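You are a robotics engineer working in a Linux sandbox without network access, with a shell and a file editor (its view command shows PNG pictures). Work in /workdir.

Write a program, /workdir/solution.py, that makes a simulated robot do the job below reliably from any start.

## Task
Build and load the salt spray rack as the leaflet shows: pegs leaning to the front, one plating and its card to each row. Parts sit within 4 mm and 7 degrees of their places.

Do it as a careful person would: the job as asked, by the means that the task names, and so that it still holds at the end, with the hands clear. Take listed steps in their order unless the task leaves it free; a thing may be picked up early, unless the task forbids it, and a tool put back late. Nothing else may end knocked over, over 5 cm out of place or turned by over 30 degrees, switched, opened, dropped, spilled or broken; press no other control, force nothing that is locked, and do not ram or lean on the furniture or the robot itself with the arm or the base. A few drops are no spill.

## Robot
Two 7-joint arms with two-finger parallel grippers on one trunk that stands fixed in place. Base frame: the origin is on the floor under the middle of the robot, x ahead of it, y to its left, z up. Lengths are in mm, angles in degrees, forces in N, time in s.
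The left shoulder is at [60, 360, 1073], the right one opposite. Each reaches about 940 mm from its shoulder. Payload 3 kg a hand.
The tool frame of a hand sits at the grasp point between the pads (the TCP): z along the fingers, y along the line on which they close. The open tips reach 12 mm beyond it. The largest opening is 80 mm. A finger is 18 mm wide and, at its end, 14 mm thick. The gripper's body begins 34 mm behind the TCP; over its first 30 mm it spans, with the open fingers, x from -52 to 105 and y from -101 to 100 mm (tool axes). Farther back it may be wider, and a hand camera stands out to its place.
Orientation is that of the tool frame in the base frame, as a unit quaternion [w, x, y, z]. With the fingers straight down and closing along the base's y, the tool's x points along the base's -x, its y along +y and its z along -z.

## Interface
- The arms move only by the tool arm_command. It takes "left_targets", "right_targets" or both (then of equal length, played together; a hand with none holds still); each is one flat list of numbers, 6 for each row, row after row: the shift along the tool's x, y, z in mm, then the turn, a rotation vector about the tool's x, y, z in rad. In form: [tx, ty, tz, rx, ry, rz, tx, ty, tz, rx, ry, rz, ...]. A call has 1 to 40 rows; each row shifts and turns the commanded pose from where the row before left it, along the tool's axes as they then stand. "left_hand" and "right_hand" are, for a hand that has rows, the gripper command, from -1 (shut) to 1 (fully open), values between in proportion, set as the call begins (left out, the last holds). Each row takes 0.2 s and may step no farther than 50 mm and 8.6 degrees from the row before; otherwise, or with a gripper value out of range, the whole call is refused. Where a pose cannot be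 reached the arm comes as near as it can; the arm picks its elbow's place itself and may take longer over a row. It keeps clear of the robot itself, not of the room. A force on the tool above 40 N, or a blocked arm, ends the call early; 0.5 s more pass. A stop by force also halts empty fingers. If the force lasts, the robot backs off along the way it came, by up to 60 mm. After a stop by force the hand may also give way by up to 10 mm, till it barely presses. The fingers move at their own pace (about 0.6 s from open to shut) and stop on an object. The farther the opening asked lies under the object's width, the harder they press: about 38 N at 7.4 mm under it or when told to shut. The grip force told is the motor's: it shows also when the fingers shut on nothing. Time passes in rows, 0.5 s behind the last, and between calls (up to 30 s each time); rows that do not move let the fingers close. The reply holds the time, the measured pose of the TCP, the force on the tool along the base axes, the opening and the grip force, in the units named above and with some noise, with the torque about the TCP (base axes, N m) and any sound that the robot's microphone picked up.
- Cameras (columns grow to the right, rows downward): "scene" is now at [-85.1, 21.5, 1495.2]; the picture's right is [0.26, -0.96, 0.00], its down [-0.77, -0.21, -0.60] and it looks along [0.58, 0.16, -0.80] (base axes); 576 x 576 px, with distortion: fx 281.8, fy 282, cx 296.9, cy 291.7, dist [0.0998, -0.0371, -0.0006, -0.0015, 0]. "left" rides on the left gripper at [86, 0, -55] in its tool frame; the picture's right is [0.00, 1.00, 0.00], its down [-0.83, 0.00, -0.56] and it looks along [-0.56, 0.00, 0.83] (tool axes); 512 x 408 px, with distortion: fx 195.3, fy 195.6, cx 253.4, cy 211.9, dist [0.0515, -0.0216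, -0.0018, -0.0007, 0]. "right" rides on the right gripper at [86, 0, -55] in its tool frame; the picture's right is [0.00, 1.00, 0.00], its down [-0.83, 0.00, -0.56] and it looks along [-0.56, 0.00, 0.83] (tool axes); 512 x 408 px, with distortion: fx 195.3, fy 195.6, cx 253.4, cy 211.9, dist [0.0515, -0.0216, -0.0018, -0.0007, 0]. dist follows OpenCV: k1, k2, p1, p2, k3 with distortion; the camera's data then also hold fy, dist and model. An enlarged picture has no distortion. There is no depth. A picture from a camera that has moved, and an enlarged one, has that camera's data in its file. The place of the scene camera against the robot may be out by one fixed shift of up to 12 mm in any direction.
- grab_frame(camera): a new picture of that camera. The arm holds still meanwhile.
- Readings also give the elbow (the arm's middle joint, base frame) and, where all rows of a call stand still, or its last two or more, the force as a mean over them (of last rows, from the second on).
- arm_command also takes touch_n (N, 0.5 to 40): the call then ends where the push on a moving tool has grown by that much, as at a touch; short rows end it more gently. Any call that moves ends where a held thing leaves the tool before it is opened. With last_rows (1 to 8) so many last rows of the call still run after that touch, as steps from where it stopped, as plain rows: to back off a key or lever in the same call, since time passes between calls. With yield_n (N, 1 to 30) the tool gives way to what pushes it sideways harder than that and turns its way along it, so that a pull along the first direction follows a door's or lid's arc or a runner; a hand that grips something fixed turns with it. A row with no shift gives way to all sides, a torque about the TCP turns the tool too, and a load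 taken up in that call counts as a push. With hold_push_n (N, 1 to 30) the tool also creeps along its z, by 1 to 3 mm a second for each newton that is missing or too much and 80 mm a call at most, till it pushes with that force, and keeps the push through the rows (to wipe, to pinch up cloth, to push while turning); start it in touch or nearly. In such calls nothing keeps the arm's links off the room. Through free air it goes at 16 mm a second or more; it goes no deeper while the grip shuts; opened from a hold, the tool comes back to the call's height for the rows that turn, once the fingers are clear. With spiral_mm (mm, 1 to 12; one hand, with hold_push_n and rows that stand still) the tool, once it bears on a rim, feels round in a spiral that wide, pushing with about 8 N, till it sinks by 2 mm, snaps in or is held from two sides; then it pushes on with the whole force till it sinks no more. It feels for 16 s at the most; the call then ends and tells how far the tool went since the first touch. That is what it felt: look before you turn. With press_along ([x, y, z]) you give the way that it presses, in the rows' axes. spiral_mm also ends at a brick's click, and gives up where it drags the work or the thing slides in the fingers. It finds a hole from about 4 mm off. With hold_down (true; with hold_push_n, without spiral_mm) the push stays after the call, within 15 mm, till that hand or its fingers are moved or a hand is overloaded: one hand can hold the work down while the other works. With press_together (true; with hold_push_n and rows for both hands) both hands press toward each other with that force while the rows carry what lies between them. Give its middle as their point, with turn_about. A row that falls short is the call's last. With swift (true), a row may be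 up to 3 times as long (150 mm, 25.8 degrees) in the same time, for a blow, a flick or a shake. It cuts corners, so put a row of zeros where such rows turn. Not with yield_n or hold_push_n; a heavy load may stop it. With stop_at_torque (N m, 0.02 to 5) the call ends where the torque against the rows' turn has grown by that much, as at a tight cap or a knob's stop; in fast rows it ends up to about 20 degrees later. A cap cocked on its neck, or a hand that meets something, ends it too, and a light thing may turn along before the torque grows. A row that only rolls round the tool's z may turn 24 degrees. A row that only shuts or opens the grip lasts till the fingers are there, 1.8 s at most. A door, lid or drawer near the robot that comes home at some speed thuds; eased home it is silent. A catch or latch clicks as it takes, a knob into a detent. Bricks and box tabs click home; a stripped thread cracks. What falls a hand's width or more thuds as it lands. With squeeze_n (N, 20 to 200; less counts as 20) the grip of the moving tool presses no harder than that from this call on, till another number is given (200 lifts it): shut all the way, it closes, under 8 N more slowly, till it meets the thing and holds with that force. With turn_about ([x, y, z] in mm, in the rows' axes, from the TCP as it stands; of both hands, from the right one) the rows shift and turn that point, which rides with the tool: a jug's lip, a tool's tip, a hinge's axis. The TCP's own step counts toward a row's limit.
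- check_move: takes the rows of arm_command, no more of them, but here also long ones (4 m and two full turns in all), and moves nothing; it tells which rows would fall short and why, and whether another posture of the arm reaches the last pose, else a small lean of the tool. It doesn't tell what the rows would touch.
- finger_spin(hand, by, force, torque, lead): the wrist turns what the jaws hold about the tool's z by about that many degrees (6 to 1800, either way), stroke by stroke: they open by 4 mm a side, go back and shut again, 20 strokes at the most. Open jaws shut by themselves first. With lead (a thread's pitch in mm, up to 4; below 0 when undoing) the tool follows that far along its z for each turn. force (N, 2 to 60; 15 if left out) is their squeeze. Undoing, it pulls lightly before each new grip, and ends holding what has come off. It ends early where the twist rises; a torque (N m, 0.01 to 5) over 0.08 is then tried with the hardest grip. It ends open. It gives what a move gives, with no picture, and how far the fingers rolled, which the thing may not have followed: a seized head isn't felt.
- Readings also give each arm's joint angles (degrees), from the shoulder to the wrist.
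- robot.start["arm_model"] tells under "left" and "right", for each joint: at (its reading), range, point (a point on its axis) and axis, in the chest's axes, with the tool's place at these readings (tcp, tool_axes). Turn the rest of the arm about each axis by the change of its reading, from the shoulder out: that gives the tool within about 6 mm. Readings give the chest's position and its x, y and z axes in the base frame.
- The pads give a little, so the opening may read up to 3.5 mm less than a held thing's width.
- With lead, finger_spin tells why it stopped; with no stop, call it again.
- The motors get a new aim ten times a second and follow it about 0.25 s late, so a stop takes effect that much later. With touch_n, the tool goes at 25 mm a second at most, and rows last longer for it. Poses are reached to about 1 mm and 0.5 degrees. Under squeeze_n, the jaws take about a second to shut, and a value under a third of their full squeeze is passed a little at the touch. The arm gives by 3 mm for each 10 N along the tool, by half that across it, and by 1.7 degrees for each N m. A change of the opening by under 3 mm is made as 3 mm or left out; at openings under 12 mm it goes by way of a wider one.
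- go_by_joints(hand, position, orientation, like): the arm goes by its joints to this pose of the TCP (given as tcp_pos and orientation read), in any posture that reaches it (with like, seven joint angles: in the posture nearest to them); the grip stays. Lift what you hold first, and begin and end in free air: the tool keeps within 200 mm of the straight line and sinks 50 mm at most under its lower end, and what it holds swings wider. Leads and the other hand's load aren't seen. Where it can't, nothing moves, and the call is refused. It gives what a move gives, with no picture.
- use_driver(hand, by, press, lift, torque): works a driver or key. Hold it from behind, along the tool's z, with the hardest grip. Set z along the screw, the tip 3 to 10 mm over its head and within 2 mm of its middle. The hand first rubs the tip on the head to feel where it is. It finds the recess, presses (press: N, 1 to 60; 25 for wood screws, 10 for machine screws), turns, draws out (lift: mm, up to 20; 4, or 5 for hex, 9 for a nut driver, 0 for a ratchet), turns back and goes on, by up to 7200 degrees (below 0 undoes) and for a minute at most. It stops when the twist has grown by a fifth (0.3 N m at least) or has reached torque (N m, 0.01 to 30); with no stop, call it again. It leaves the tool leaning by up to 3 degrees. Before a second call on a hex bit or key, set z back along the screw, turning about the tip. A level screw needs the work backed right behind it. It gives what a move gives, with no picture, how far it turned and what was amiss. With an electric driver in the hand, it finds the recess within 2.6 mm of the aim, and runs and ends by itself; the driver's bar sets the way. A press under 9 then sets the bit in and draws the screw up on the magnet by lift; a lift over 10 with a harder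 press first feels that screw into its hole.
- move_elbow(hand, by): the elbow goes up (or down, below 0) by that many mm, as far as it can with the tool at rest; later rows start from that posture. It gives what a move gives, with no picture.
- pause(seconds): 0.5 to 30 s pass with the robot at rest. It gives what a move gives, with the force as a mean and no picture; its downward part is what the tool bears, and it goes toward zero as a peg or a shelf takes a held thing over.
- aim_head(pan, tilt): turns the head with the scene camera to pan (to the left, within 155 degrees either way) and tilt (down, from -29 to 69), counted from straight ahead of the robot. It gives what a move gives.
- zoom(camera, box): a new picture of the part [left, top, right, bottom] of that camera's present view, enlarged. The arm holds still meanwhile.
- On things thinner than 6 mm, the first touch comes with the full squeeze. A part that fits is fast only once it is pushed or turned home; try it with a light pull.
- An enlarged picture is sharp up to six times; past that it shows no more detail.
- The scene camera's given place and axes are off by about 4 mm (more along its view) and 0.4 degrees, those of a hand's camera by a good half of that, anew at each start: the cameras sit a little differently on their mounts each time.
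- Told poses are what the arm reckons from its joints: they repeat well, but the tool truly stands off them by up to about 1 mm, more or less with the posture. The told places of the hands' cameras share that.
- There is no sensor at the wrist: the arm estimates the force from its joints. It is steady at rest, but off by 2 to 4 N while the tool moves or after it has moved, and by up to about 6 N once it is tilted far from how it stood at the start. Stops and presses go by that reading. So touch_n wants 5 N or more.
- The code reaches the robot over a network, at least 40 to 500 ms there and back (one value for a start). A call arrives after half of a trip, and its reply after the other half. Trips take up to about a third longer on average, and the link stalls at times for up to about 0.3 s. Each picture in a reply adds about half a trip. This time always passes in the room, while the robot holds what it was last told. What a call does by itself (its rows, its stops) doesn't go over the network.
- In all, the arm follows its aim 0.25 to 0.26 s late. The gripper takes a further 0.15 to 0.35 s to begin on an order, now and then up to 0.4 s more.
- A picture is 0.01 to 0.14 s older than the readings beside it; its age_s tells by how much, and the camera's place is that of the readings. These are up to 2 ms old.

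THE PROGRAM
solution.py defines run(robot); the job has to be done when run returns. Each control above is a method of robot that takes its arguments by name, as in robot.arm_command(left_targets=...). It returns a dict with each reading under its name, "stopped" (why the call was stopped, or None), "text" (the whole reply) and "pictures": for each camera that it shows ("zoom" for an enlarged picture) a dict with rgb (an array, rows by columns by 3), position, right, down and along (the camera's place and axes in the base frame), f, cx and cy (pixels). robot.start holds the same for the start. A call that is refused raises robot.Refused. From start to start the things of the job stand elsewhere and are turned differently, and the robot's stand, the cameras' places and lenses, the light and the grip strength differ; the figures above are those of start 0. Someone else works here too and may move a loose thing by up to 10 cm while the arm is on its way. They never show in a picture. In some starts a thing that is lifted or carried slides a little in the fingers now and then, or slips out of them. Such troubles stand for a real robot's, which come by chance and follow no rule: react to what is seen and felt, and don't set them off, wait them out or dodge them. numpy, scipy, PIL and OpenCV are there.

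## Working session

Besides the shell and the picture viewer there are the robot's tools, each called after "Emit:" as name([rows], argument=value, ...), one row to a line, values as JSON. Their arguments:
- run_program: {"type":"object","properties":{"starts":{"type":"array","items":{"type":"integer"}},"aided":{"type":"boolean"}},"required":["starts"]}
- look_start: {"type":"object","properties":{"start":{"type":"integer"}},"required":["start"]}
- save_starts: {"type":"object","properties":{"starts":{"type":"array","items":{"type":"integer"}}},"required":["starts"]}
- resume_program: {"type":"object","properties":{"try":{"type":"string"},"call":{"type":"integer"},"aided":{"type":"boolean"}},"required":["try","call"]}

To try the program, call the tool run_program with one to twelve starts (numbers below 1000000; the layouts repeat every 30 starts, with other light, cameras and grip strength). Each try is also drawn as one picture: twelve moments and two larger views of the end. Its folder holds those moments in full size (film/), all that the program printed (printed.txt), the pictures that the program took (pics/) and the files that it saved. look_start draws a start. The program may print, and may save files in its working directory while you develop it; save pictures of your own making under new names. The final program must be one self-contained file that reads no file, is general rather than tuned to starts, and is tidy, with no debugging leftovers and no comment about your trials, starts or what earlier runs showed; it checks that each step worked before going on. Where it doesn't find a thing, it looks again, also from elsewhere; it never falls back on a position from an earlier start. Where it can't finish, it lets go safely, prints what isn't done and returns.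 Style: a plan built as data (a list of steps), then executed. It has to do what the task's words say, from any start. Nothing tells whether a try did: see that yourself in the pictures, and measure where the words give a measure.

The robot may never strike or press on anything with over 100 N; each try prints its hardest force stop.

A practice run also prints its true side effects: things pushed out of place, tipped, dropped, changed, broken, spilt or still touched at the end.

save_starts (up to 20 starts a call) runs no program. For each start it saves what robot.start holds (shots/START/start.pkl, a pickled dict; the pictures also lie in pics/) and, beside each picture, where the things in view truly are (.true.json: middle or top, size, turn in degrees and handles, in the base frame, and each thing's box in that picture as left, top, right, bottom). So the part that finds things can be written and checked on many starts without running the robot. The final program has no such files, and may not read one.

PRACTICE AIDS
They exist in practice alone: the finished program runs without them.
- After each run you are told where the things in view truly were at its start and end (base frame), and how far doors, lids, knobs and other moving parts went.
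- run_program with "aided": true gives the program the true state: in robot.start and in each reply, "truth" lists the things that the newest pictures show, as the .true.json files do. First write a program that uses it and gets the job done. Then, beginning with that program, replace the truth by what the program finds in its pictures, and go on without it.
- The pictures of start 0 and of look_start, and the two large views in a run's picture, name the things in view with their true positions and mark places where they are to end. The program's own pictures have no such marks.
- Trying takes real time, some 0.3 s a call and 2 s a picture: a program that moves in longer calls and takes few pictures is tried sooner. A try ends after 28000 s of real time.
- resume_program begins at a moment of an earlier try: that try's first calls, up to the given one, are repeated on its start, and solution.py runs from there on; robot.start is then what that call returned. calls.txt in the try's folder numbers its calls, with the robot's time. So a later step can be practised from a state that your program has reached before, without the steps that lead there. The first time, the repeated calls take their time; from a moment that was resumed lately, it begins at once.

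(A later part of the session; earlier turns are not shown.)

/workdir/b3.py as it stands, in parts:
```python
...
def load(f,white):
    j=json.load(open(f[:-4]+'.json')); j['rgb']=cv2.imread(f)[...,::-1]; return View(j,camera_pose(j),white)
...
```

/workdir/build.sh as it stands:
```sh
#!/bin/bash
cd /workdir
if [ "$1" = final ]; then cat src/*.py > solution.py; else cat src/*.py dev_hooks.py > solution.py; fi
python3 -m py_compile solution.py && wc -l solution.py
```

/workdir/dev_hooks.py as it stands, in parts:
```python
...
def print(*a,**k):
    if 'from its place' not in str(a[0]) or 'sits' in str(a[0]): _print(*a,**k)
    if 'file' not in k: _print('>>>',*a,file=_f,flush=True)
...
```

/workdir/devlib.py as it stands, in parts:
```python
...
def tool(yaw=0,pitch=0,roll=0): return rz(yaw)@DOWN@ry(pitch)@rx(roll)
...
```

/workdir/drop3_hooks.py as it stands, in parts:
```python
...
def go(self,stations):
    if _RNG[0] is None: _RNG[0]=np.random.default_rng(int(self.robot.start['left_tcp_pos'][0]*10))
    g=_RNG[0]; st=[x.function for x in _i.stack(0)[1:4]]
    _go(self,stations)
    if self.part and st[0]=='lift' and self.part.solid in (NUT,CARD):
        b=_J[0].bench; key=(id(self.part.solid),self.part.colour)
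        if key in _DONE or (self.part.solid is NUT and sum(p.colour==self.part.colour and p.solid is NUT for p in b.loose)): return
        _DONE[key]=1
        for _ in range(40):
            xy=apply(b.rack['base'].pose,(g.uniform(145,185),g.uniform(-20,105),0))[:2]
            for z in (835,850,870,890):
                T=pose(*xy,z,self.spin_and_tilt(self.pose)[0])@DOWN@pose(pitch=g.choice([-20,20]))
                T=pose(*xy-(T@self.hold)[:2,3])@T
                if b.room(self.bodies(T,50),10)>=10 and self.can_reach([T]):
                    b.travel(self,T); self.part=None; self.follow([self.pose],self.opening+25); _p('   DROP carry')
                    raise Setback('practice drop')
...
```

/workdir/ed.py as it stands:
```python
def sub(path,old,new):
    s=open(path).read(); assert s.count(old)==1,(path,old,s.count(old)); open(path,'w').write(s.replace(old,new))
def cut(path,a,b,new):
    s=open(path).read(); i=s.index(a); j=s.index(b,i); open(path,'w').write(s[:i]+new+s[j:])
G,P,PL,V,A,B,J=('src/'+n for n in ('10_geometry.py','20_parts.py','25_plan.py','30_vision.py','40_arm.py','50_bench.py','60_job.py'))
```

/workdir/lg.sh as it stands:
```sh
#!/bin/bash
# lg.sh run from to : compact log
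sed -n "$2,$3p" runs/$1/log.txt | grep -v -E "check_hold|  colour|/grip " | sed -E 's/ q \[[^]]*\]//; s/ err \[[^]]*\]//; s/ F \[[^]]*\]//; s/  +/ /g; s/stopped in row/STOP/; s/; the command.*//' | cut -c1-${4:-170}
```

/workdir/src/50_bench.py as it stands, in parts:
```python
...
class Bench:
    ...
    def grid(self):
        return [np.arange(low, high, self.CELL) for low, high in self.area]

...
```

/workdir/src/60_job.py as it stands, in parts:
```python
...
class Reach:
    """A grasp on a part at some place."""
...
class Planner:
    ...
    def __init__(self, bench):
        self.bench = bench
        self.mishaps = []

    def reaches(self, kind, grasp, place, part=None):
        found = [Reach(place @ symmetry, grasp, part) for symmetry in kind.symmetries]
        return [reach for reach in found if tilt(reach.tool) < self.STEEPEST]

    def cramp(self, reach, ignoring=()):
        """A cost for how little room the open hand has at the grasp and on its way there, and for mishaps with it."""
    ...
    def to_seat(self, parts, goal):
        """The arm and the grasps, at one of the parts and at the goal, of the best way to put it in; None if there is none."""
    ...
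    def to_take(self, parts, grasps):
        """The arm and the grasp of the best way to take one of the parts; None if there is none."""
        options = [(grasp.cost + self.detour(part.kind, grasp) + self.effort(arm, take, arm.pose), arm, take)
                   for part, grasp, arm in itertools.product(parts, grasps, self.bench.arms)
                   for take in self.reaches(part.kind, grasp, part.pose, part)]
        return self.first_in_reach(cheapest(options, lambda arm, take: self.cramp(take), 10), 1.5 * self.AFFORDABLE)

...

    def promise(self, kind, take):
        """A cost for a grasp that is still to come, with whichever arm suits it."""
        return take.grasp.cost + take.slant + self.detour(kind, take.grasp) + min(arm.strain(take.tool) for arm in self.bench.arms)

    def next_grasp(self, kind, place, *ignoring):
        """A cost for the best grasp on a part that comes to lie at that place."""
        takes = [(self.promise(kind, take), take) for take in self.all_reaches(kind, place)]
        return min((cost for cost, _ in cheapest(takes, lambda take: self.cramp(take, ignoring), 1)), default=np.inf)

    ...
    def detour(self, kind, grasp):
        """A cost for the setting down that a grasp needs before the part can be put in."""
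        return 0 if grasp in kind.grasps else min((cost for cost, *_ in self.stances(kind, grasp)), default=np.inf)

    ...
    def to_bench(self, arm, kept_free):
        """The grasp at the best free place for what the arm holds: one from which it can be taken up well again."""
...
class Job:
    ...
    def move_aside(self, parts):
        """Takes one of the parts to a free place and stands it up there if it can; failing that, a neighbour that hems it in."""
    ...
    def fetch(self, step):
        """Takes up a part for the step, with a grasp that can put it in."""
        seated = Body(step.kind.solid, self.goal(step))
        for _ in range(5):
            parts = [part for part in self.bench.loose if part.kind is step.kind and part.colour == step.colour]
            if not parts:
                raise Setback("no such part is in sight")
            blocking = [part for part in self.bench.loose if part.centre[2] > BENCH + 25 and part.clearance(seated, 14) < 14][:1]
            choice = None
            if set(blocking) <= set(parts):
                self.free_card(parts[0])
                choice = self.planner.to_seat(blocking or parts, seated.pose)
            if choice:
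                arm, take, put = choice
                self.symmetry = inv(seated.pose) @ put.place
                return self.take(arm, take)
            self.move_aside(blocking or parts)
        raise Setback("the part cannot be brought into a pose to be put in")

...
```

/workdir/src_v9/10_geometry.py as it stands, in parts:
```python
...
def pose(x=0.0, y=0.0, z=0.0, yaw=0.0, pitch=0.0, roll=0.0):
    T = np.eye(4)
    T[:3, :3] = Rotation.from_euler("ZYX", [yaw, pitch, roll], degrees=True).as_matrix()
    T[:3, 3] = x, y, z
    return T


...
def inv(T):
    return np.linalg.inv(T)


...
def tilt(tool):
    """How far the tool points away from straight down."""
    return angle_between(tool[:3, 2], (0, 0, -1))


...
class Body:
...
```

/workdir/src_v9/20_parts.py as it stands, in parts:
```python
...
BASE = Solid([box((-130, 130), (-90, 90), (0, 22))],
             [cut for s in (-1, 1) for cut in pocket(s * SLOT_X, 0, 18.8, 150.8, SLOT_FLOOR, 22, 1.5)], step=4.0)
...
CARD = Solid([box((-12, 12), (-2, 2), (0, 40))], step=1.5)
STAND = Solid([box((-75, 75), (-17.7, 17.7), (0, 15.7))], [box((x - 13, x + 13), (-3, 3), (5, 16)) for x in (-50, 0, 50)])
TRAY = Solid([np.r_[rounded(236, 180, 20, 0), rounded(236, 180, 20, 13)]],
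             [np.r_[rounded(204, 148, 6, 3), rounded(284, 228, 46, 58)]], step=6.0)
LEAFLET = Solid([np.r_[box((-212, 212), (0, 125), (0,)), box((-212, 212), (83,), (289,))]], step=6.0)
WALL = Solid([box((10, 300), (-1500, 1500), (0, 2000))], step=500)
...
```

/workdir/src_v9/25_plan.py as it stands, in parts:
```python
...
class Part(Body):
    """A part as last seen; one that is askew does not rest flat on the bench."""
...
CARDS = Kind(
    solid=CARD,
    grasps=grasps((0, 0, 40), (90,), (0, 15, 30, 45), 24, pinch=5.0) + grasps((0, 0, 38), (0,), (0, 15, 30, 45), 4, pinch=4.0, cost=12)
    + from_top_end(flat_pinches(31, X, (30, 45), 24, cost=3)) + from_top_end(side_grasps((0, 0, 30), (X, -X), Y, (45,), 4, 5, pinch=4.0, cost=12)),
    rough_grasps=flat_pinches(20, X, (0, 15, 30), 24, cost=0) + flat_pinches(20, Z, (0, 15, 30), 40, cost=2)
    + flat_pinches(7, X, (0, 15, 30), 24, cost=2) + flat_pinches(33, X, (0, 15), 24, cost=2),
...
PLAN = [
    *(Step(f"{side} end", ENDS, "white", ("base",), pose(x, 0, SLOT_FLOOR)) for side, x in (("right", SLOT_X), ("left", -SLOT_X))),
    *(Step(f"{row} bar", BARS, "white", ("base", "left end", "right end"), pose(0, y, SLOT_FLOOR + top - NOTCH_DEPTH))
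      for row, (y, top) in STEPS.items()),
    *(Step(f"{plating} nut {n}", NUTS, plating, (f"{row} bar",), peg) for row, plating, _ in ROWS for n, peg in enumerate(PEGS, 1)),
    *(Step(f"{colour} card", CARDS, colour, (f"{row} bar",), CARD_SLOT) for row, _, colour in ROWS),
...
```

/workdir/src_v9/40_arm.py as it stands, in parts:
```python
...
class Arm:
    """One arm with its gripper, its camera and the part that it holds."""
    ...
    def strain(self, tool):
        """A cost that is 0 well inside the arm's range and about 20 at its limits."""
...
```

```bash
cd /workdir; f=runs/056_start162/log.txt; n=$(grep -n "blue card: practice drop" $f | cut -d: -f1); ./lg.sh 056_start162 $n $((n+420)) 170 | grep -E "to_|hunt|>>>|costs" | head -90
```

```text
>>> blue card: practice drop
 hunt#483 card blue [] 0.2s
 hunt#487 card blue ['0.83[477.2 38.1 752.5 177.8 0. -90. ]'] 2.1s
 hunt#489 card blue ['0.93[478.2 36.7 753. 177.6 -0. -90. ]'] 2.4s
 costs [ 75. 96.4 158.5 176.1 187.5]
 to_seat None 0.2s
 costs [13.3 17.1 30.9 36.7 37.8]
 to_take left [ 477.4 18.8 765.1 87.6 -30. -180. ] tilt 30 w 24.0 cramp 7.5 2.3s
 costs [4.7 4.8 4.9 5. 5.1]
 costs [10. 10.1 10.2 10.2 10.3]
 to_bench [481. -0.6 768.1 89.4 -30.5 179.9] tilt 30 w 24.0 cramp 0.2 11.0s
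 hunt#497 card blue ['1.01[ 480.8 18.1 754.1 -180. -0.1 -90. ]'] 3.2s
 costs [121.1 147.2 154.6 179.2 226.8]
 to_seat None 0.2s
 costs [ 9.4 13.1 33.3 34.2 34.2]
 to_take left [ 480.8 0.1 766.2 90. -30. -179.9] tilt 30 w 24.0 cramp 3.6 3.6s
 costs [4.2 4.4 4.5 4.5 4.7]
 costs [ 9.5 9.7 9.7 9.8 10. ]
 to_bench [481.1 -0.1 768.5 89.9 -29.7 180. ] tilt 30 w 24.0 cramp 0.0 10.1s
 hunt#505 card blue ['0.85[480.9 19.9 753.8 0.2 0. -90. ]'] 2.3s
 costs [155.6 172.7 180.1 198.7 233.7]
 to_seat None 0.2s
 costs [10.4 14.1 34.1 35.1 35.1]
 to_take left [ 481. 1.9 765.9 90.2 -30. -180. ] tilt 30 w 24.0 cramp 4.5 2.3s
 costs [4.2 4.5 4.5 4.5 4.7]
 costs [ 9.5 9.8 9.8 9.8 10. ]
 to_bench [481. -0.8 768.4 90. -29.8 180. ] tilt 30 w 24.0 cramp 0.1 9.5s
 hunt#513 card blue ['0.92[481.2 18.9 754.6 -0.2 -0.1 -90.1]'] 2.2s
 costs [133. 153.2 156.8 178.1 229.6]
 to_seat None 0.1s
 costs [ 7.6 11.7 31.9 32.7 33. ]
 to_take left [481.1 0.9 766.8 89.8 -29.9 179.9] tilt 30 w 24.0 cramp 2.2 2.9s
 costs [4.2 4.4 4.5 4.5 4.7]
 costs [ 9.5 9.7 9.7 9.8 10. ]
 to_bench [ 481. -0.5 768.5 90. -29.8 -180. ] tilt 30 w 24.0 cramp 0.0 9.2s
 hunt#521 card blue ['0.88[481.2 17.5 754.4 -0.3 0. -90. ]'] 2.4s
 costs [113.1 138.8 153.8 178.6 218.5]
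 to_seat None 0.2s
 costs [ 8.6 12.3 32.6 33.5 33.5]
 to_take left [ 481.1 -0.5 766.5 89.7 -30. -180. ] tilt 30 w 24.0 cramp 2.7 3.8s
 costs [4.3 4.5 4.5 4.6 4.8]
 costs [ 9.5 9.8 9.8 9.8 10. ]
 to_bench [ 480.9 -0.6 768.3 90.1 -29.9 -179.9] tilt 30 w 24.0 cramp 0.1 9.9s
 hunt#529 card blue ['0.96A[480.5 18.1 754.8 -0.6 0.2 -90.1]'] 2.7s
>>> blue card: the part cannot be brought into a pose to be put in
 costs [ 59. 83.7 156.6 166.3 182.1]
 to_seat None 0.2s
 costs [11.7 15.1 19.2 33.8 35.3]
 to_take left [478.9 -0.3 767.5 91.7 -28.7 174.9] tilt 29 w 24.0 cramp 5.6 0.6s
 costs [4.1 4.3 4.3 4.4 4.6]
 costs [9.3 9.6 9.6 9.6 9.8]
 to_bench [480.9 -1.1 769.2 91.7 -28.5 179.4] tilt 28 w 24.0 cramp 0.0 8.6s
 hunt#539 card blue ['0.94[ 480.1 18.4 753.7 -179.6 -0. -89.9]'] 2.3s
 costs [135.3 155.9 160. 180. 232.5]
 to_seat None 0.2s
 costs [10.3 14.3 34.1 35. 35.1]
 to_take left [ 480.2 0.5 765.8 90.4 -29.9 -180. ] tilt 30 w 24.0 cramp 4.8 1.9s
 costs [4.2 4.4 4.4 4.4 4.7]
 costs [9.4 9.7 9.7 9.7 9.9]
 to_bench [ 480.9 -0.7 768.7 90.1 -29.6 -180. ] tilt 30 w 24.0 cramp 0.0 9.4s
 hunt#547 card blue ['0.90[480.8 18.8 754.9 179.8 -0. -90.1]'] 2.5s
 costs [127.6 144.1 164.1 171.2 235.4]
 to_seat None 0.1s
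 costs [ 7.1 11.2 31.3 32.2 32.2]
 to_take right [480.8 0.9 767. -90.2 30.1 180. ] tilt 30 w 24.0 cramp 1.6 2.3s
 costs [4.5 4.7 4.8 5. 5. ]
 costs [ 9.8 10. 10.1 10.2 10.3]
 to_bench [ 480.9 -0.4 768.1 -89.9 30.4 -180. ] tilt 30 w 24.0 cramp 0.3 6.7s
 hunt#555 card blue ['0.91[480.4 17.9 753.8 -0.7 -0. -90. ]'] 1.9s
 costs [127.6 151.1 155.6 180.9 232. ]
 to_seat None 0.1s
 costs [ 9.9 14. 33.7 34.7 34.7]
 to_take left [480.2 -0.1 765.9 89.3 -30. 180. ] tilt 30 w 24.0 cramp 4.5 1.8s
 costs [4.3 4.5 4.5 4.6 4.8]
 costs [ 9.6 9.8 9.8 9.9 10. ]
 to_bench [481.1 -1. 768.4 89.9 -30. 179.9] tilt 30 w 24.0 cramp 0.1 7.5s
 hunt#563 card blue ['1.00[480.6 17.5 753.6 0.2 0. -90. ]'] 2.1s
 costs [127.3 147.7 164.2 174.3 239. ]
 to_seat None 0.1s
 costs [10.6 14.7 34.3 35.3 35.3]
 to_take right [480.7 -0.4 765.7 -89.9 30. 180. ] tilt 30 w 24.0 cramp 5.2 1.6s
 costs [4.9 5.1 5.1 5.3 5.3]
 costs [10.1 10.4 10.4 10.6 10.6]
 to_bench [ 481.1 -0.3 767.8 -90. 30.7 -180. ] tilt 31 w 24.0 cramp 0.6 5.9s
 hunt#571 card blue ['0.89[ 481.3 19.3 754.6 -179.1 0.1 -90. ]'] 1.8s
>>> blue card: the part cannot be brought into a pose to be put in
 costs [140.5 153.4 166.8 176.9 231. ]
 to_seat None 0.1s
 costs [ 8. 11.9 32.1 33. 34.1]
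 to_take left [482.4 2.9 766.7 91.2 -30. 180. ] tilt 30 w 24.0 cramp 2.3 0.5s
```

```bash
cd /workdir && cat > card162.py <<'EOF'
import pickle,glob,json,sys,time,re
exec(''.join(open(f).read() for f in sorted(glob.glob('src/*.py'))))
np.set_printoptions(precision=1,suppress=True,linewidth=200)
class R:
    start=pickle.load(open('shots/12/start.pkl','rb')); Refused=RuntimeError
def scene(run,basepose,upto):
    job=Job(R()); b=job.bench
    b.call_on=lambda a:None; Arm.can_reach=lambda s,x:True
    b.rack['base']=Body(BASE,basepose)
    for s in PLAN[:upto]: b.rack[s.name]=Part(s.kind.solid,job.goal(s),s.colour,s.kind)
    L=open(f'runs/{run}/log.txt').read()
    for name,solid in(('tray',TRAY),('stand',STAND),('leaflet',LEAFLET)):
        v=[float(x) for x in re.findall(r'detect '+name+r' \w+ \d+ \[\'[\d.]+\[([^\]]*)\]',L)[-1].split()]; b.fixtures[name]=Body(solid,pose(*v[:2],750,v[3]))
    t=b.fixtures['tray'].centre
    b.area=((v[0]-360,v[0]+100),(t[1]-190,t[1]+1000)); b.fixtures['wall']=Body(WALL,pose(b.area[0][1])); b.bare=np.ones([len(g) for g in b.grid()],bool); b.clutter=~b.bare
    b.bare[[0,-1]]=False; b.bare[:,[0,-1]]=False
    for a in b.arms: a.reading=dict(a.reading); a.reading[a.side+'_tcp_pos']=[450,60*a.sign+60,950]
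    return job,b,job.planner
if __name__=='__main__':
    job,b,pl=scene('056_start162',pose(496,272,750,-95),19); print(b.area)
    goal=job.goal(PLAN[-1])
    for z in (754,755):
      for yaw in (0,180):
        card=Part(CARD,pose(481,18,z,yaw,0,-90)@pose(z=-20),'blue',CARDS); b.loose[:]=[card]
        for g in CARDS.grasps:
            for take in pl.reaches(CARDS,g,card.pose,card):
                puts=[(round(min(a.strain(p.tool) for a in b.arms)),round(p.slant),round(pl.cramp(p))) for p in pl.reaches(CARDS,g,goal)]
                print(z,yaw,'tilt',round(tilt(take.tool)),'take strain',round(min(a.strain(take.tool) for a in b.arms)),'cramp',round(pl.cramp(take)),'puts (strain, slant, cramp)',puts)
EOF
python3 card162.py
```

```text
((260.20000000000005, 720.2), (np.float64(-183.8), np.float64(1006.2)))
754 0 tilt 45 take strain 0 cramp 569 puts (strain, slant, cramp) [(0, 3, 5), (1, 3, 167)]
754 0 tilt 60 take strain 3 cramp 1342 puts (strain, slant, cramp) [(0, 1, 6), (0, 1, 122)]
754 0 tilt 60 take strain 0 cramp 2161 puts (strain, slant, cramp) [(0, 1, 58), (0, 1, 6)]
754 0 tilt 45 take strain 0 cramp 2161 puts (strain, slant, cramp) [(0, 3, 65), (0, 3, 5)]
754 0 tilt 30 take strain 0 cramp 3 puts (strain, slant, cramp) [(1, 6, 498), (1, 6, 68)]
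754 0 tilt 45 take strain 0 cramp 306 puts (strain, slant, cramp) [(1, 3, 135), (1, 3, 4)]
754 0 tilt 45 take strain 0 cramp 897 puts (strain, slant, cramp) [(0, 3, 135), (0, 3, 4)]
754 0 tilt 30 take strain 0 cramp 242 puts (strain, slant, cramp) [(0, 6, 498), (0, 6, 68)]
754 180 tilt 45 take strain 0 cramp 569 puts (strain, slant, cramp) [(0, 3, 5), (1, 3, 167)]
754 180 tilt 60 take strain 0 cramp 1342 puts (strain, slant, cramp) [(0, 1, 6), (0, 1, 122)]
754 180 tilt 60 take strain 0 cramp 2161 puts (strain, slant, cramp) [(0, 1, 58), (0, 1, 6)]
754 180 tilt 45 take strain 0 cramp 2161 puts (strain, slant, cramp) [(0, 3, 65), (0, 3, 5)]
754 180 tilt 30 take strain 0 cramp 3 puts (strain, slant, cramp) [(1, 6, 498), (1, 6, 68)]
754 180 tilt 45 take strain 0 cramp 4 puts (strain, slant, cramp) [(1, 3, 135), (1, 3, 4)]
754 180 tilt 45 take strain 0 cramp 897 puts (strain, slant, cramp) [(0, 3, 135), (0, 3, 4)]
754 180 tilt 30 take strain 0 cramp 3 puts (strain, slant, cramp) [(0, 6, 498), (0, 6, 68)]
755 0 tilt 45 take strain 0 cramp 504 puts (strain, slant, cramp) [(0, 3, 5), (1, 3, 167)]
755 0 tilt 60 take strain 3 cramp 1257 puts (strain, slant, cramp) [(0, 1, 6), (0, 1, 122)]
755 0 tilt 60 take strain 0 cramp 2182 puts (strain, slant, cramp) [(0, 1, 58), (0, 1, 6)]
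755 0 tilt 45 take strain 0 cramp 2058 puts (strain, slant, cramp) [(0, 3, 65), (0, 3, 5)]
755 0 tilt 30 take strain 0 cramp 1 puts (strain, slant, cramp) [(1, 6, 498), (1, 6, 68)]
755 0 tilt 45 take strain 0 cramp 296 puts (strain, slant, cramp) [(1, 3, 135), (1, 3, 4)]
755 0 tilt 45 take strain 0 cramp 823 puts (strain, slant, cramp) [(0, 3, 135), (0, 3, 4)]
755 0 tilt 30 take strain 0 cramp 234 puts (strain, slant, cramp) [(0, 6, 498), (0, 6, 68)]
755 180 tilt 45 take strain 0 cramp 504 puts (strain, slant, cramp) [(0, 3, 5), (1, 3, 167)]
755 180 tilt 60 take strain 0 cramp 1257 puts (strain, slant, cramp) [(0, 1, 6), (0, 1, 122)]
755 180 tilt 60 take strain 0 cramp 2182 puts (strain, slant, cramp) [(0, 1, 58), (0, 1, 6)]
755 180 tilt 45 take strain 0 cramp 2058 puts (strain, slant, cramp) [(0, 3, 65), (0, 3, 5)]
755 180 tilt 30 take strain 0 cramp 1 puts (strain, slant, cramp) [(1, 6, 498), (1, 6, 68)]
755 180 tilt 45 take strain 0 cramp 2 puts (strain, slant, cramp) [(1, 3, 135), (1, 3, 4)]
755 180 tilt 45 take strain 0 cramp 823 puts (strain, slant, cramp) [(0, 3, 135), (0, 3, 4)]
755 180 tilt 30 take strain 0 cramp 1 puts (strain, slant, cramp) [(0, 6, 498), (0, 6, 68)]
```

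```bash
cd /workdir && python3 - <<'EOF'
exec(open('ed.py').read())
sub(J, '''        self.mishaps = []
''', '''        self.mishaps, self.seat_costs = [], {}
''')
sub(J, '''    def promise(self, kind, take):
        """A cost for a grasp that is still to come, with whichever arm suits it."""
        return take.grasp.cost + take.slant + self.detour(kind, take.grasp) + min(arm.strain(take.tool) for arm in self.bench.arms)
''', '''    def least_strain(self, reach):
        return reach.slant + min(arm.strain(reach.tool) for arm in self.bench.arms)

    def rate_grasps(self, kind, goal):
        """Notes what it will cost to put a part in at that goal with each grasp; at worst, as much as another setting down."""
        self.seat_costs = {grasp: min([30, *(self.cramp(put) + self.least_strain(put) for put in self.reaches(kind, grasp, goal))])
                           for grasp in kind.grasps}

    def promise(self, kind, take):
        """A cost for a grasp that is still to come, with whichever arm suits it, and for what has to follow it."""
        return take.grasp.cost + self.least_strain(take) + self.detour(kind, take.grasp) + self.seat_costs.get(take.grasp, 0)
''')
sub(J, '''            self.move_aside(blocking or parts)
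''', '''            self.planner.rate_grasps(step.kind, seated.pose)
            self.move_aside(blocking or parts)
''')
EOF
cat > card_loop.py <<'EOF'
exec(open('card162.py').read().split("if __name__")[0])
rated=sys.argv[1]=='1'; rng=np.random.default_rng(1); out=[]
for run,bp in (('056_start162',pose(496,272,750,-95)),('056_start152',pose(500,180,750,-89)),('056_start155',pose(442,209,750,-86))):
  for k in (17,18,19):
    job,b,pl=scene(run,bp,k); step=PLAN[k]; goal=job.goal(step); t=b.fixtures['tray'].centre
    for rep in range(2):
        card=Part(CARD,pose(t[0]+rng.uniform(-50,50),t[1]+rng.uniform(-30,30),755,rng.uniform(0,360),0,-90)@pose(z=-20),step.colour,CARDS); b.loose[:]=[card]
        res='loop'
        for n in range(4):
            if pl.to_seat([card],goal): res=n; break
            if rated: pl.rate_grasps(CARDS,goal)
            c=pl.to_take([card],CARDS.grasps+CARDS.rough_grasps)
            if not c: res=f'nudge@{n}'; break
            arm,take=c; b.loose.clear(); arm.reading=dict(arm.reading); arm.reading[arm.side+'_tcp_pos']=take.tool[:3,3]+[0,0,35]; x,y,z,w=Rotation.from_matrix(take.tool[:3,:3]).as_quat(); arm.reading[arm.side+'_orientation']=[w,x,y,z]
            arm.part,arm.grasp,arm.hold=card,take.grasp,inv(take.grasp.pose)
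            put=pl.to_bench(arm,None); arm.part=None; card.pose=put.place; b.loose.append(card)
        out.append(res); print(run[-3:],step.colour,res,flush=True)
print(out)
EOF
(timeout 570 python3 card_loop.py 0 > o1.txt 2>&1 &) ; timeout 570 python3 card_loop.py 1 > o2.txt 2>&1; sleep 3; paste o1.txt o2.txt
```

```text
162 green 0	162 green 0
162 green 0	162 green 0
162 red 0	162 red 0
162 red 0	162 red 0
162 blue 1	162 blue 1
162 blue loop	162 blue loop
152 green 0	152 green 0
152 green 0	152 green 0
152 red 0	152 red 0
152 red 0	152 red 0
152 blue 0	152 blue 0
152 blue 0	152 blue 0
155 green 0	155 green 0
155 green 0	155 green 0
155 red 0	155 red 0
155 red 0	155 red 0
155 blue 0	155 blue 0
155 blue 0	155 blue 0
[0, 0, 0, 0, 1, 'loop', 0, 0, 0, 0, 0, 0, 0, 0, 0, 0, 0, 0]	[0, 0, 0, 0, 1, 'loop', 0, 0, 0, 0, 0, 0, 0, 0, 0, 0, 0, 0]
```

```bash
cd /workdir && cat > card_dbg.py <<'EOF'
exec(open('card162.py').read().split("if __name__")[0])
_c=cheapest
def cheapest(o,e,c,**k):
    r=_c(o,e,c,**k)
    if c>1: print('    costs',len(o),np.array([x[0] for x in r[:3]]),np.array([x[0] for x in r[-1:]]))
    return r
job,b,pl=scene('056_start162',pose(496,272,750,-95),19); step=PLAN[19-0 if len(PLAN)==20 else -1]; goal=job.goal(step); print(step.name,len(PLAN))
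card=Part(CARD,pose(481,18,755,0,0,-90)@pose(z=-20),'blue',CARDS); b.loose[:]=[card]
for n in range(4):
    if pl.to_seat([card],goal): print('seated after',n); break
    pl.rate_grasps(CARDS,goal); print(np.array(list(pl.seat_costs.values())))
    arm,take=pl.to_take([card],CARDS.grasps+CARDS.rough_grasps); b.loose.clear(); arm.reading=dict(arm.reading); arm.reading[arm.side+'_tcp_pos']=take.tool[:3,3]+[0,0,35]; x,y,z,w=Rotation.from_matrix(take.tool[:3,:3]).as_quat(); arm.reading[arm.side+'_orientation']=[w,x,y,z]
    arm.part,arm.grasp,arm.hold=card,take.grasp,inv(take.grasp.pose); t=time.time()
    put=pl.to_bench(arm,None); arm.part=None; card.pose=put.place; b.loose.append(card); print(card.centre,card.pose[:3,2],'next',pl.next_grasp(CARDS,card.pose,card),round(time.time()-t),'s')
EOF
python3 card_dbg.py
```

```text
blue card 20
    costs 32 [ 85.7 186.3 315.5] [540.4]
[ 8.4  7.6  7.2  5.2  5.5  7.5  7.9 10.6 30.  30.  30.  30.  30.  10.6 30.   8.   7.3 30.   3.9  4.1  4.1  3.9]
    costs 88 [ 6.9 29.2 31.5] [33.4]
    costs 5583 [5.1 5.3 5.3] [10.8]
    costs 150 [21.7 21.9 22. ] [22.5]
[458.2  14.2 755. ] [-0.9  0.5  0. ] next 15.802737549961948 8 s
    costs 32 [21.3 86.  89.4] [523.]
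seated after 1
```

```bash
cd /workdir && python3 - <<'EOF'
s=open('card_dbg.py').read()
s=s.replace("card=Part(CARD,pose(481,18,755,0,0,-90)@pose(z=-20),'blue',CARDS)","rng=np.random.default_rng(1); t=b.fixtures['tray'].centre\nfor _ in range(6): T=pose(t[0]+rng.uniform(-50,50),t[1]+rng.uniform(-30,30),755,rng.uniform(0,360),0,-90)\ncard=Part(CARD,T@pose(z=-20),'blue',CARDS); print(card.centre,card.pose[:3,2])")
s=s.replace("; print(np.array(list(pl.seat_costs.values())))","").replace("t=time.time()","t=time.time(); print('took by',take.grasp.width,round(tilt(take.tool)))")
open('card_dbg2.py','w').write(s)
EOF
python3 card_dbg2.py
```

```text
blue card 20
[437.1 -15.8 755. ] [-0.6 -0.8  0. ]
    costs 32 [73.2 95.8 98.9] [531.2]
    costs 88 [ 7.5 12.  19.2] [32.8]
took by 24 30
    costs 5583 [5.5 5.5 5.6] [10.4]
    costs 150 [21.5 21.5 21.6] [22.1]
[434.2  14.2 755. ] [-0.9 -0.5  0. ] next 15.802737549961867 7 s
    costs 32 [67.3 71.1 97.3] [520.1]
    costs 88 [ 5.7  8.3 12.7] [31.8]
took by 24 30
    costs 5583 [5.1 5.3 5.3] [10.6]
    costs 150 [20.9 21.1 21.4] [22.2]
[434.2  14.2 755. ] [-0.9 -0.5  0. ] next 15.802737549961867 8 s
    costs 32 [67.3 70.8 97.3] [520.3]
    costs 88 [ 5.4  8.  12.8] [31.8]
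took by 24 30
    costs 5583 [5.1 5.3 5.3] [10.6]
    costs 150 [20.9 21.1 21.4] [22.2]
[434.2  14.2 755. ] [-0.9 -0.5  0. ] next 15.802737549961867 8 s
    costs 32 [67.3 70.8 97.3] [520.3]
    costs 88 [ 5.4  8.  12.8] [31.8]
took by 24 30
    costs 5583 [5.1 5.3 5.3] [10.6]
    costs 150 [20.9 21.1 21.4] [22.2]
[434.2  14.2 755. ] [-0.9 -0.5  0. ] next 15.802737549961867 8 s
```

```bash
cd /workdir && cat > card_dbg3.py <<'EOF'
exec(open('card162.py').read().split("if __name__")[0])
job,b,pl=scene('056_start162',pose(496,272,750,-95),19); goal=job.goal(PLAN[-1])
card=Part(CARD,pose(434.2,14.2,755,120,0,-90)@pose(z=-20),'blue',CARDS); b.loose[:]=[card]; print(card.pose[:3,2])
for g in CARDS.grasps:
    for take in pl.reaches(CARDS,g,card.pose,card):
        if pl.cramp(take)<100:
            print('tilt',round(tilt(take.tool)),'take strain',[round(a.strain(take.tool)) for a in b.arms],'cramp',round(pl.cramp(take)),round(pl.cramp(Reach(take.place,g),[card])),[([round(a.strain(p.tool)) for a in b.arms],round(pl.cramp(p))) for p in pl.reaches(CARDS,g,goal)])
EOF
python3 card_dbg3.py
```

```text
[-0.9 -0.5  0. ]
tilt 30 take strain [0, 9] cramp 1 1 [([1, 30], 498), ([80, 1], 68)]
tilt 45 take strain [0, 44] cramp 2 2 [([1, 8], 135), ([50, 1], 4)]
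tilt 30 take strain [4, 9] cramp 3 3 [([0, 30], 498), ([80, 0], 68)]
```

```bash
cd /workdir && python3 - <<'EOF'
exec(open('ed.py').read())
sub(J, '''    def least_strain(self, reach):
        return reach.slant + min(arm.strain(reach.tool) for arm in self.bench.arms)

    def rate_grasps(self, kind, goal):
        """Notes what it will cost to put a part in at that goal with each grasp; at worst, as much as another setting down."""
        self.seat_costs = {grasp: min([30, *(self.cramp(put) + self.least_strain(put) for put in self.reaches(kind, grasp, goal))])
                           for grasp in kind.grasps}

    def promise(self, kind, take):
        """A cost for a grasp that is still to come, with whichever arm suits it, and for what has to follow it."""
        return take.grasp.cost + self.least_strain(take) + self.detour(kind, take.grasp) + self.seat_costs.get(take.grasp, 0)
''', '''    def rate_grasps(self, kind, goal):
        """Notes what it will cost each arm to put a part in at that goal with each grasp; at worst, another setting down."""
        puts = {grasp: self.reaches(kind, grasp, goal) for grasp in kind.grasps}
        self.seat_costs = {(arm, grasp): min([30, *(self.cramp(put) + put.slant + arm.strain(put.tool) for put in puts[grasp])])
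                           for arm, grasp in itertools.product(self.bench.arms, puts)}

    def promise(self, kind, take):
        """A cost for a grasp that is still to come and for what has to follow it, with whichever arm suits both."""
        strain = min(arm.strain(take.tool) + self.seat_costs.get((arm, take.grasp), 0) for arm in self.bench.arms)
        return take.grasp.cost + take.slant + self.detour(kind, take.grasp) + strain
''')
EOF
python3 card_dbg2.py | tail -8
sed -i 's/for k in (17,18,19):/for k in (19,18):/; s/for rep in range(2):/for rep in range(10 if k==19 else 3):/' card_loop.py
(timeout 540 python3 card_loop.py 0 > o1.txt 2>&1 &) ; timeout 540 python3 card_loop.py 1 > o2.txt 2>&1; sleep 20; tail -qn1 o1.txt o2.txt
```

```text
    costs 32 [73.2 95.8 98.9] [531.2]
    costs 88 [ 7.5 12.  19.2] [32.8]
took by 24 30
    costs 5583 [5.5 5.5 5.6] [10.4]
    costs 150 [22.2 22.2 22.4] [23.4]
[434.2  14.2 755. ] [-1.  0.  0.] next 16.190792194774804 7 s
    costs 32 [23.2 73.5 86.2] [513.9]
seated after 1
162 blue loop
[1, 1, 1, 0, 0, 1, 1, 1, 0, 0, 0, 0, 0, 0, 0, 0, 0, 0, 0, 0, 0, 0, 0, 0, 0, 0, 0, 0, 0, 0, 0, 0, 0, 0, 1, 0, 0, 0, 0]
```

```bash
cd /workdir && ./build.sh && sed -e 's/self.part.solid in (NUT,CARD)/self.part.solid is CARD/' -e "s/xy=apply(b.rack\['base'\].pose,(g.uniform(145,185),g.uniform(-20,105),0))\[:2\]/xy=b.fixtures['tray'].centre[:2]+g.uniform(-45,45,2)/" -e 's/for z in (835,850,870,890)/for z in (815,835,850)/' drop3_hooks.py >> solution.py && python3 -m py_compile solution.py && tail -22 solution.py | head -16
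```

```text
1992 solution.py
_go=Arm.go
def go(self,stations):
    if _RNG[0] is None: _RNG[0]=np.random.default_rng(int(self.robot.start['left_tcp_pos'][0]*10))
    g=_RNG[0]; st=[x.function for x in _i.stack(0)[1:4]]
    _go(self,stations)
    if self.part and st[0]=='lift' and self.part.solid is CARD:
        b=_J[0].bench; key=(id(self.part.solid),self.part.colour)
        if key in _DONE or (self.part.solid is NUT and sum(p.colour==self.part.colour and p.solid is NUT for p in b.loose)): return
        _DONE[key]=1
        for _ in range(40):
            xy=b.fixtures['tray'].centre[:2]+g.uniform(-45,45,2)
            for z in (815,835,850):
                T=pose(*xy,z,self.spin_and_tilt(self.pose)[0])@DOWN@pose(pitch=g.choice([-20,20]))
                T=pose(*xy-(T@self.hold)[:2,3])@T
                if b.room(self.bodies(T,50),10)>=10 and self.can_reach([T]):
                    b.travel(self,T); self.part=None; self.follow([self.pose],self.opening+25); _p('   DROP carry')
```

Emit:
run_program(starts=[162,157,161], aided=true)

```text
start 162: the program ran to its end; ended at 1788 s after 1171 calls; force stops 0; side effects: none; picture: runs/057_start162/film.png
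truly, at the start (base frame, mm): grey rack base middle [496.0, 272.0, 761.0], turned -95.0 degrees; stepped rack end middle [350.0, 392.0, 790.0], turned -3.0 degrees; stepped rack end middle [347.0, 210.0, 790.0], turned 2.0 degrees; peg bar middle [483.0, 515.0, 768.0], turned 0.0 degrees; silver test nut middle [423.0, 55.0, 768.0], turned -95.0 degrees; silver test nut middle [373.0, 59.0, 768.0], turned -95.0 degrees; silver test nut middle [365.0, -37.0, 768.0], turned -95.0 degrees; silver test nut middle [472.0, 50.0, 768.0], turned -95.0 degrees; blue lot card middle [633.0, -94.0, 775.0], turned -91.0 degrees; peg bar middle [438.0, 577.0, 768.0], turned -2.0 degrees; gold test nut middle [464.0, -45.0, 768.0], turned -95.0 degrees; gold test nut middle [414.0, -41.0, 768.0], turned -95.0 degrees; gold test nut middle [518.0, -2.0, 768.0], turned -95.0 degrees; gold test nut middle [468.0, 2.0, 768.0], turned -95.0 degrees; red lot card middle [634.0, 6.0, 775.0], turned -91.0 degrees; peg bar middle [472.0, 649.0, 768.0], turned -13.0 degrees
truly, at the end (base frame, mm): grey rack base middle [497.0, 272.0, 761.0], turned -95.0 degrees; stepped rack end middle [507.0, 377.0, 800.0], turned -95.0 degrees; stepped rack end middle [487.0, 167.0, 800.0], turned -95.0 degrees; peg bar middle [447.0, 278.0, 806.0], turned -95.0 degrees; silver test nut middle [450.0, 354.0, 818.0], turned -96.0 degrees; silver test nut middle [447.0, 317.0, 818.0], turned -155.0 degrees; silver test nut middle [440.0, 241.0, 819.0], turned -96.0 degrees; silver test nut middle [443.0, 279.0, 819.0], turned -95.0 degrees; blue lot card middle [440.0, 201.0, 829.0], turned 85.0 degrees; peg bar middle [546.0, 269.0, 846.0], turned -95.0 degrees; gold test nut middle [489.0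, 237.0, 839.0], turned -96.0 degrees; gold test nut middle [492.0, 274.0, 839.0], turned -95.0 degrees; gold test nut middle [500.0, 350.0, 838.0], turned -95.0 degrees; gold test nut middle [496.0, 312.0, 839.0], turned -96.0 degrees; red lot card middle [489.0, 196.0, 849.0], turned -96.0 degrees; peg bar middle [497.0, 273.0, 826.0], turned -95.0 degrees
silver nut 4: the part does not show where it was seen
green card: practice drop
red card: practice drop
red card: the part slipped out of the fingers
red card: the part slipped out of the fingers
blue card: practice drop
blue card: the fingers did not close on the part
blue card: the fingers did not close on the part
blue card: the fingers did not close on the part
blue card: the fingers did not close on the part
blue card: the fingers did not close on the part
blue card: the fingers did not close on the part
The rack is built and loaded.
real 2813 s

start 157: the program ran to its end; ended at 816 s after 663 calls; force stops 1, the hardest at 40 N; side effects: none; picture: runs/057_start157/film.png
truly, at the start (base frame, mm): grey rack base middle [457.0, 261.0, 761.0], turned -91.0 degrees; stepped rack end middle [317.0, 380.0, 790.0], turned 3.0 degrees; stepped rack end middle [311.0, 186.0, 790.0], turned -13.0 degrees; peg bar middle [397.0, 507.0, 768.0], turned 3.0 degrees; silver test nut middle [381.0, 34.0, 768.0], turned -93.0 degrees; silver test nut middle [331.0, 37.0, 768.0], turned -93.0 degrees; silver test nut middle [327.0, -59.0, 768.0], turned -93.0 degrees; silver test nut middle [431.0, 32.0, 768.0], turned -93.0 degrees; blue lot card middle [614.0, -80.0, 775.0], turned -70.0 degrees; peg bar middle [422.0, 578.0, 768.0], turned -1.0 degrees; gold test nut middle [427.0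, -64.0, 768.0], turned -93.0 degrees; gold test nut middle [377.0, -62.0, 768.0], turned -93.0 degrees; gold test nut middle [479.0, -18.0, 768.0], turned -93.0 degrees; gold test nut middle [429.0, -16.0, 768.0], turned -93.0 degrees; red lot card middle [581.0, 14.0, 775.0], turned -70.0 degrees; peg bar middle [522.0, 634.0, 768.0], turned 1.0 degrees
truly, at the end (base frame, mm): grey rack base middle [457.0, 261.0, 761.0], turned -91.0 degrees; stepped rack end middle [460.0, 366.0, 800.0], turned -92.0 degrees; stepped rack end middle [455.0, 156.0, 800.0], turned -91.0 degrees; peg bar middle [408.0, 263.0, 806.0], turned -92.0 degrees; silver test nut middle [404.0, 302.0, 819.0], turned -91.0 degrees; silver test nut middle [404.0, 264.0, 819.0], turned -92.0 degrees; silver test nut middle [402.0, 226.0, 819.0], turned -92.0 degrees; silver test nut middle [405.0, 340.0, 818.0], turned -91.0 degrees; blue lot card middle [406.0, 185.0, 829.0], turned -92.0 degrees; peg bar middle [458.0, 261.0, 826.0], turned -91.0 degrees; gold test nut middle [453.0, 261.0, 838.0], turned -92.0 degrees; gold test nut middle [453.0, 224.0, 839.0], turned -91.0 degrees; gold test nut middle [455.0, 337.0, 838.0], turned -32.0 degrees; gold test nut middle [454.0, 299.0, 838.0], turned -91.0 degrees; red lot card middle [456.0, 183.0, 849.0], turned -92.0 degrees; peg bar middle [508.0, 260.0, 846.0], turned -92.0 degrees
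green card: practice drop
red card: practice drop
red card: the part does not show where it was seen
blue card: practice drop
blue card: the part slipped out of the fingers
The rack is built and loaded.
real 1300 s

start 161: the program ran to its end; ended at 1206 s after 677 calls; force stops 0; side effects: none; picture: runs/057_start161/film.png
truly, at the start (base frame, mm): grey rack base middle [600.0, 169.0, 761.0], turned -86.0 degrees; stepped rack end middle [446.0, 294.0, 790.0], turned 8.0 degrees; stepped rack end middle [447.0, 96.0, 790.0], turned 7.0 degrees; peg bar middle [549.0, 416.0, 768.0], turned -1.0 degrees; silver test nut middle [532.0, -52.0, 768.0], turned -89.0 degrees; silver test nut middle [482.0, -54.0, 768.0], turned -89.0 degrees; silver test nut middle [484.0, -150.0, 768.0], turned -89.0 degrees; silver test nut middle [582.0, -51.0, 768.0], turned -89.0 degrees; blue lot card middle [794.0, -178.0, 775.0], turned -59.0 degrees; peg bar middle [557.0, 483.0, 768.0], turned 2.0 degrees; gold test nut middle [584.0, -147.0, 768.0], turned -89.0 degrees; gold test nut middle [534.0, -148.0, 768.0], turned -89.0 degrees; gold test nut middle [633.0, -98.0, 768.0], turned -89.0 degrees; gold test nut middle [583.0, -99.0, 768.0], turned -89.0 degrees; red lot card middle [744.0, -92.0, 775.0], turned -59.0 degrees; peg bar middle [529.0, 560.0, 768.0], turned -175.0 degrees
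truly, at the end (base frame, mm): grey rack base middle [600.0, 169.0, 761.0], turned -86.0 degrees; stepped rack end middle [594.0, 275.0, 800.0], turned -86.0 degrees; stepped rack end middle [607.0, 65.0, 800.0], turned -86.0 degrees; peg bar middle [551.0, 167.0, 806.0], turned -86.0 degrees; silver test nut middle [542.0, 244.0, 819.0], turned -86.0 degrees; silver test nut middle [544.0, 206.0, 819.0], turned -87.0 degrees; silver test nut middle [549.0, 130.0, 819.0], turned -87.0 degrees; silver test nut middle [546.0, 168.0, 819.0], turned -87.0 degrees; blue lot card middle [556.0, 90.0, 829.0], turned -86.0 degrees; peg bar middle [601.0, 171.0, 826.0], turned -86.0 degrees; gold test nut middle [599.0, 133.0, 839.0], turned -86.0 degrees; gold test nut middle [594.0, 209.0, 839.0], turned -87.0 degrees; gold test nut middle [597.0, 171.0, 839.0], turned -86.0 degrees; gold test nut middle [591.0, 246.0, 838.0], turned -87.0 degrees; red lot card middle [606.0, 94.0, 849.0], turned 94.0 degrees; peg bar middle [651.0, 174.0, 846.0], turned -86.0 degrees
green card: practice drop
green card: the hand touched something on its way down
green card: the hand touched something on its way down
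red card: practice drop
blue card: practice drop
The rack is built and loaded.
real 1783 s
```

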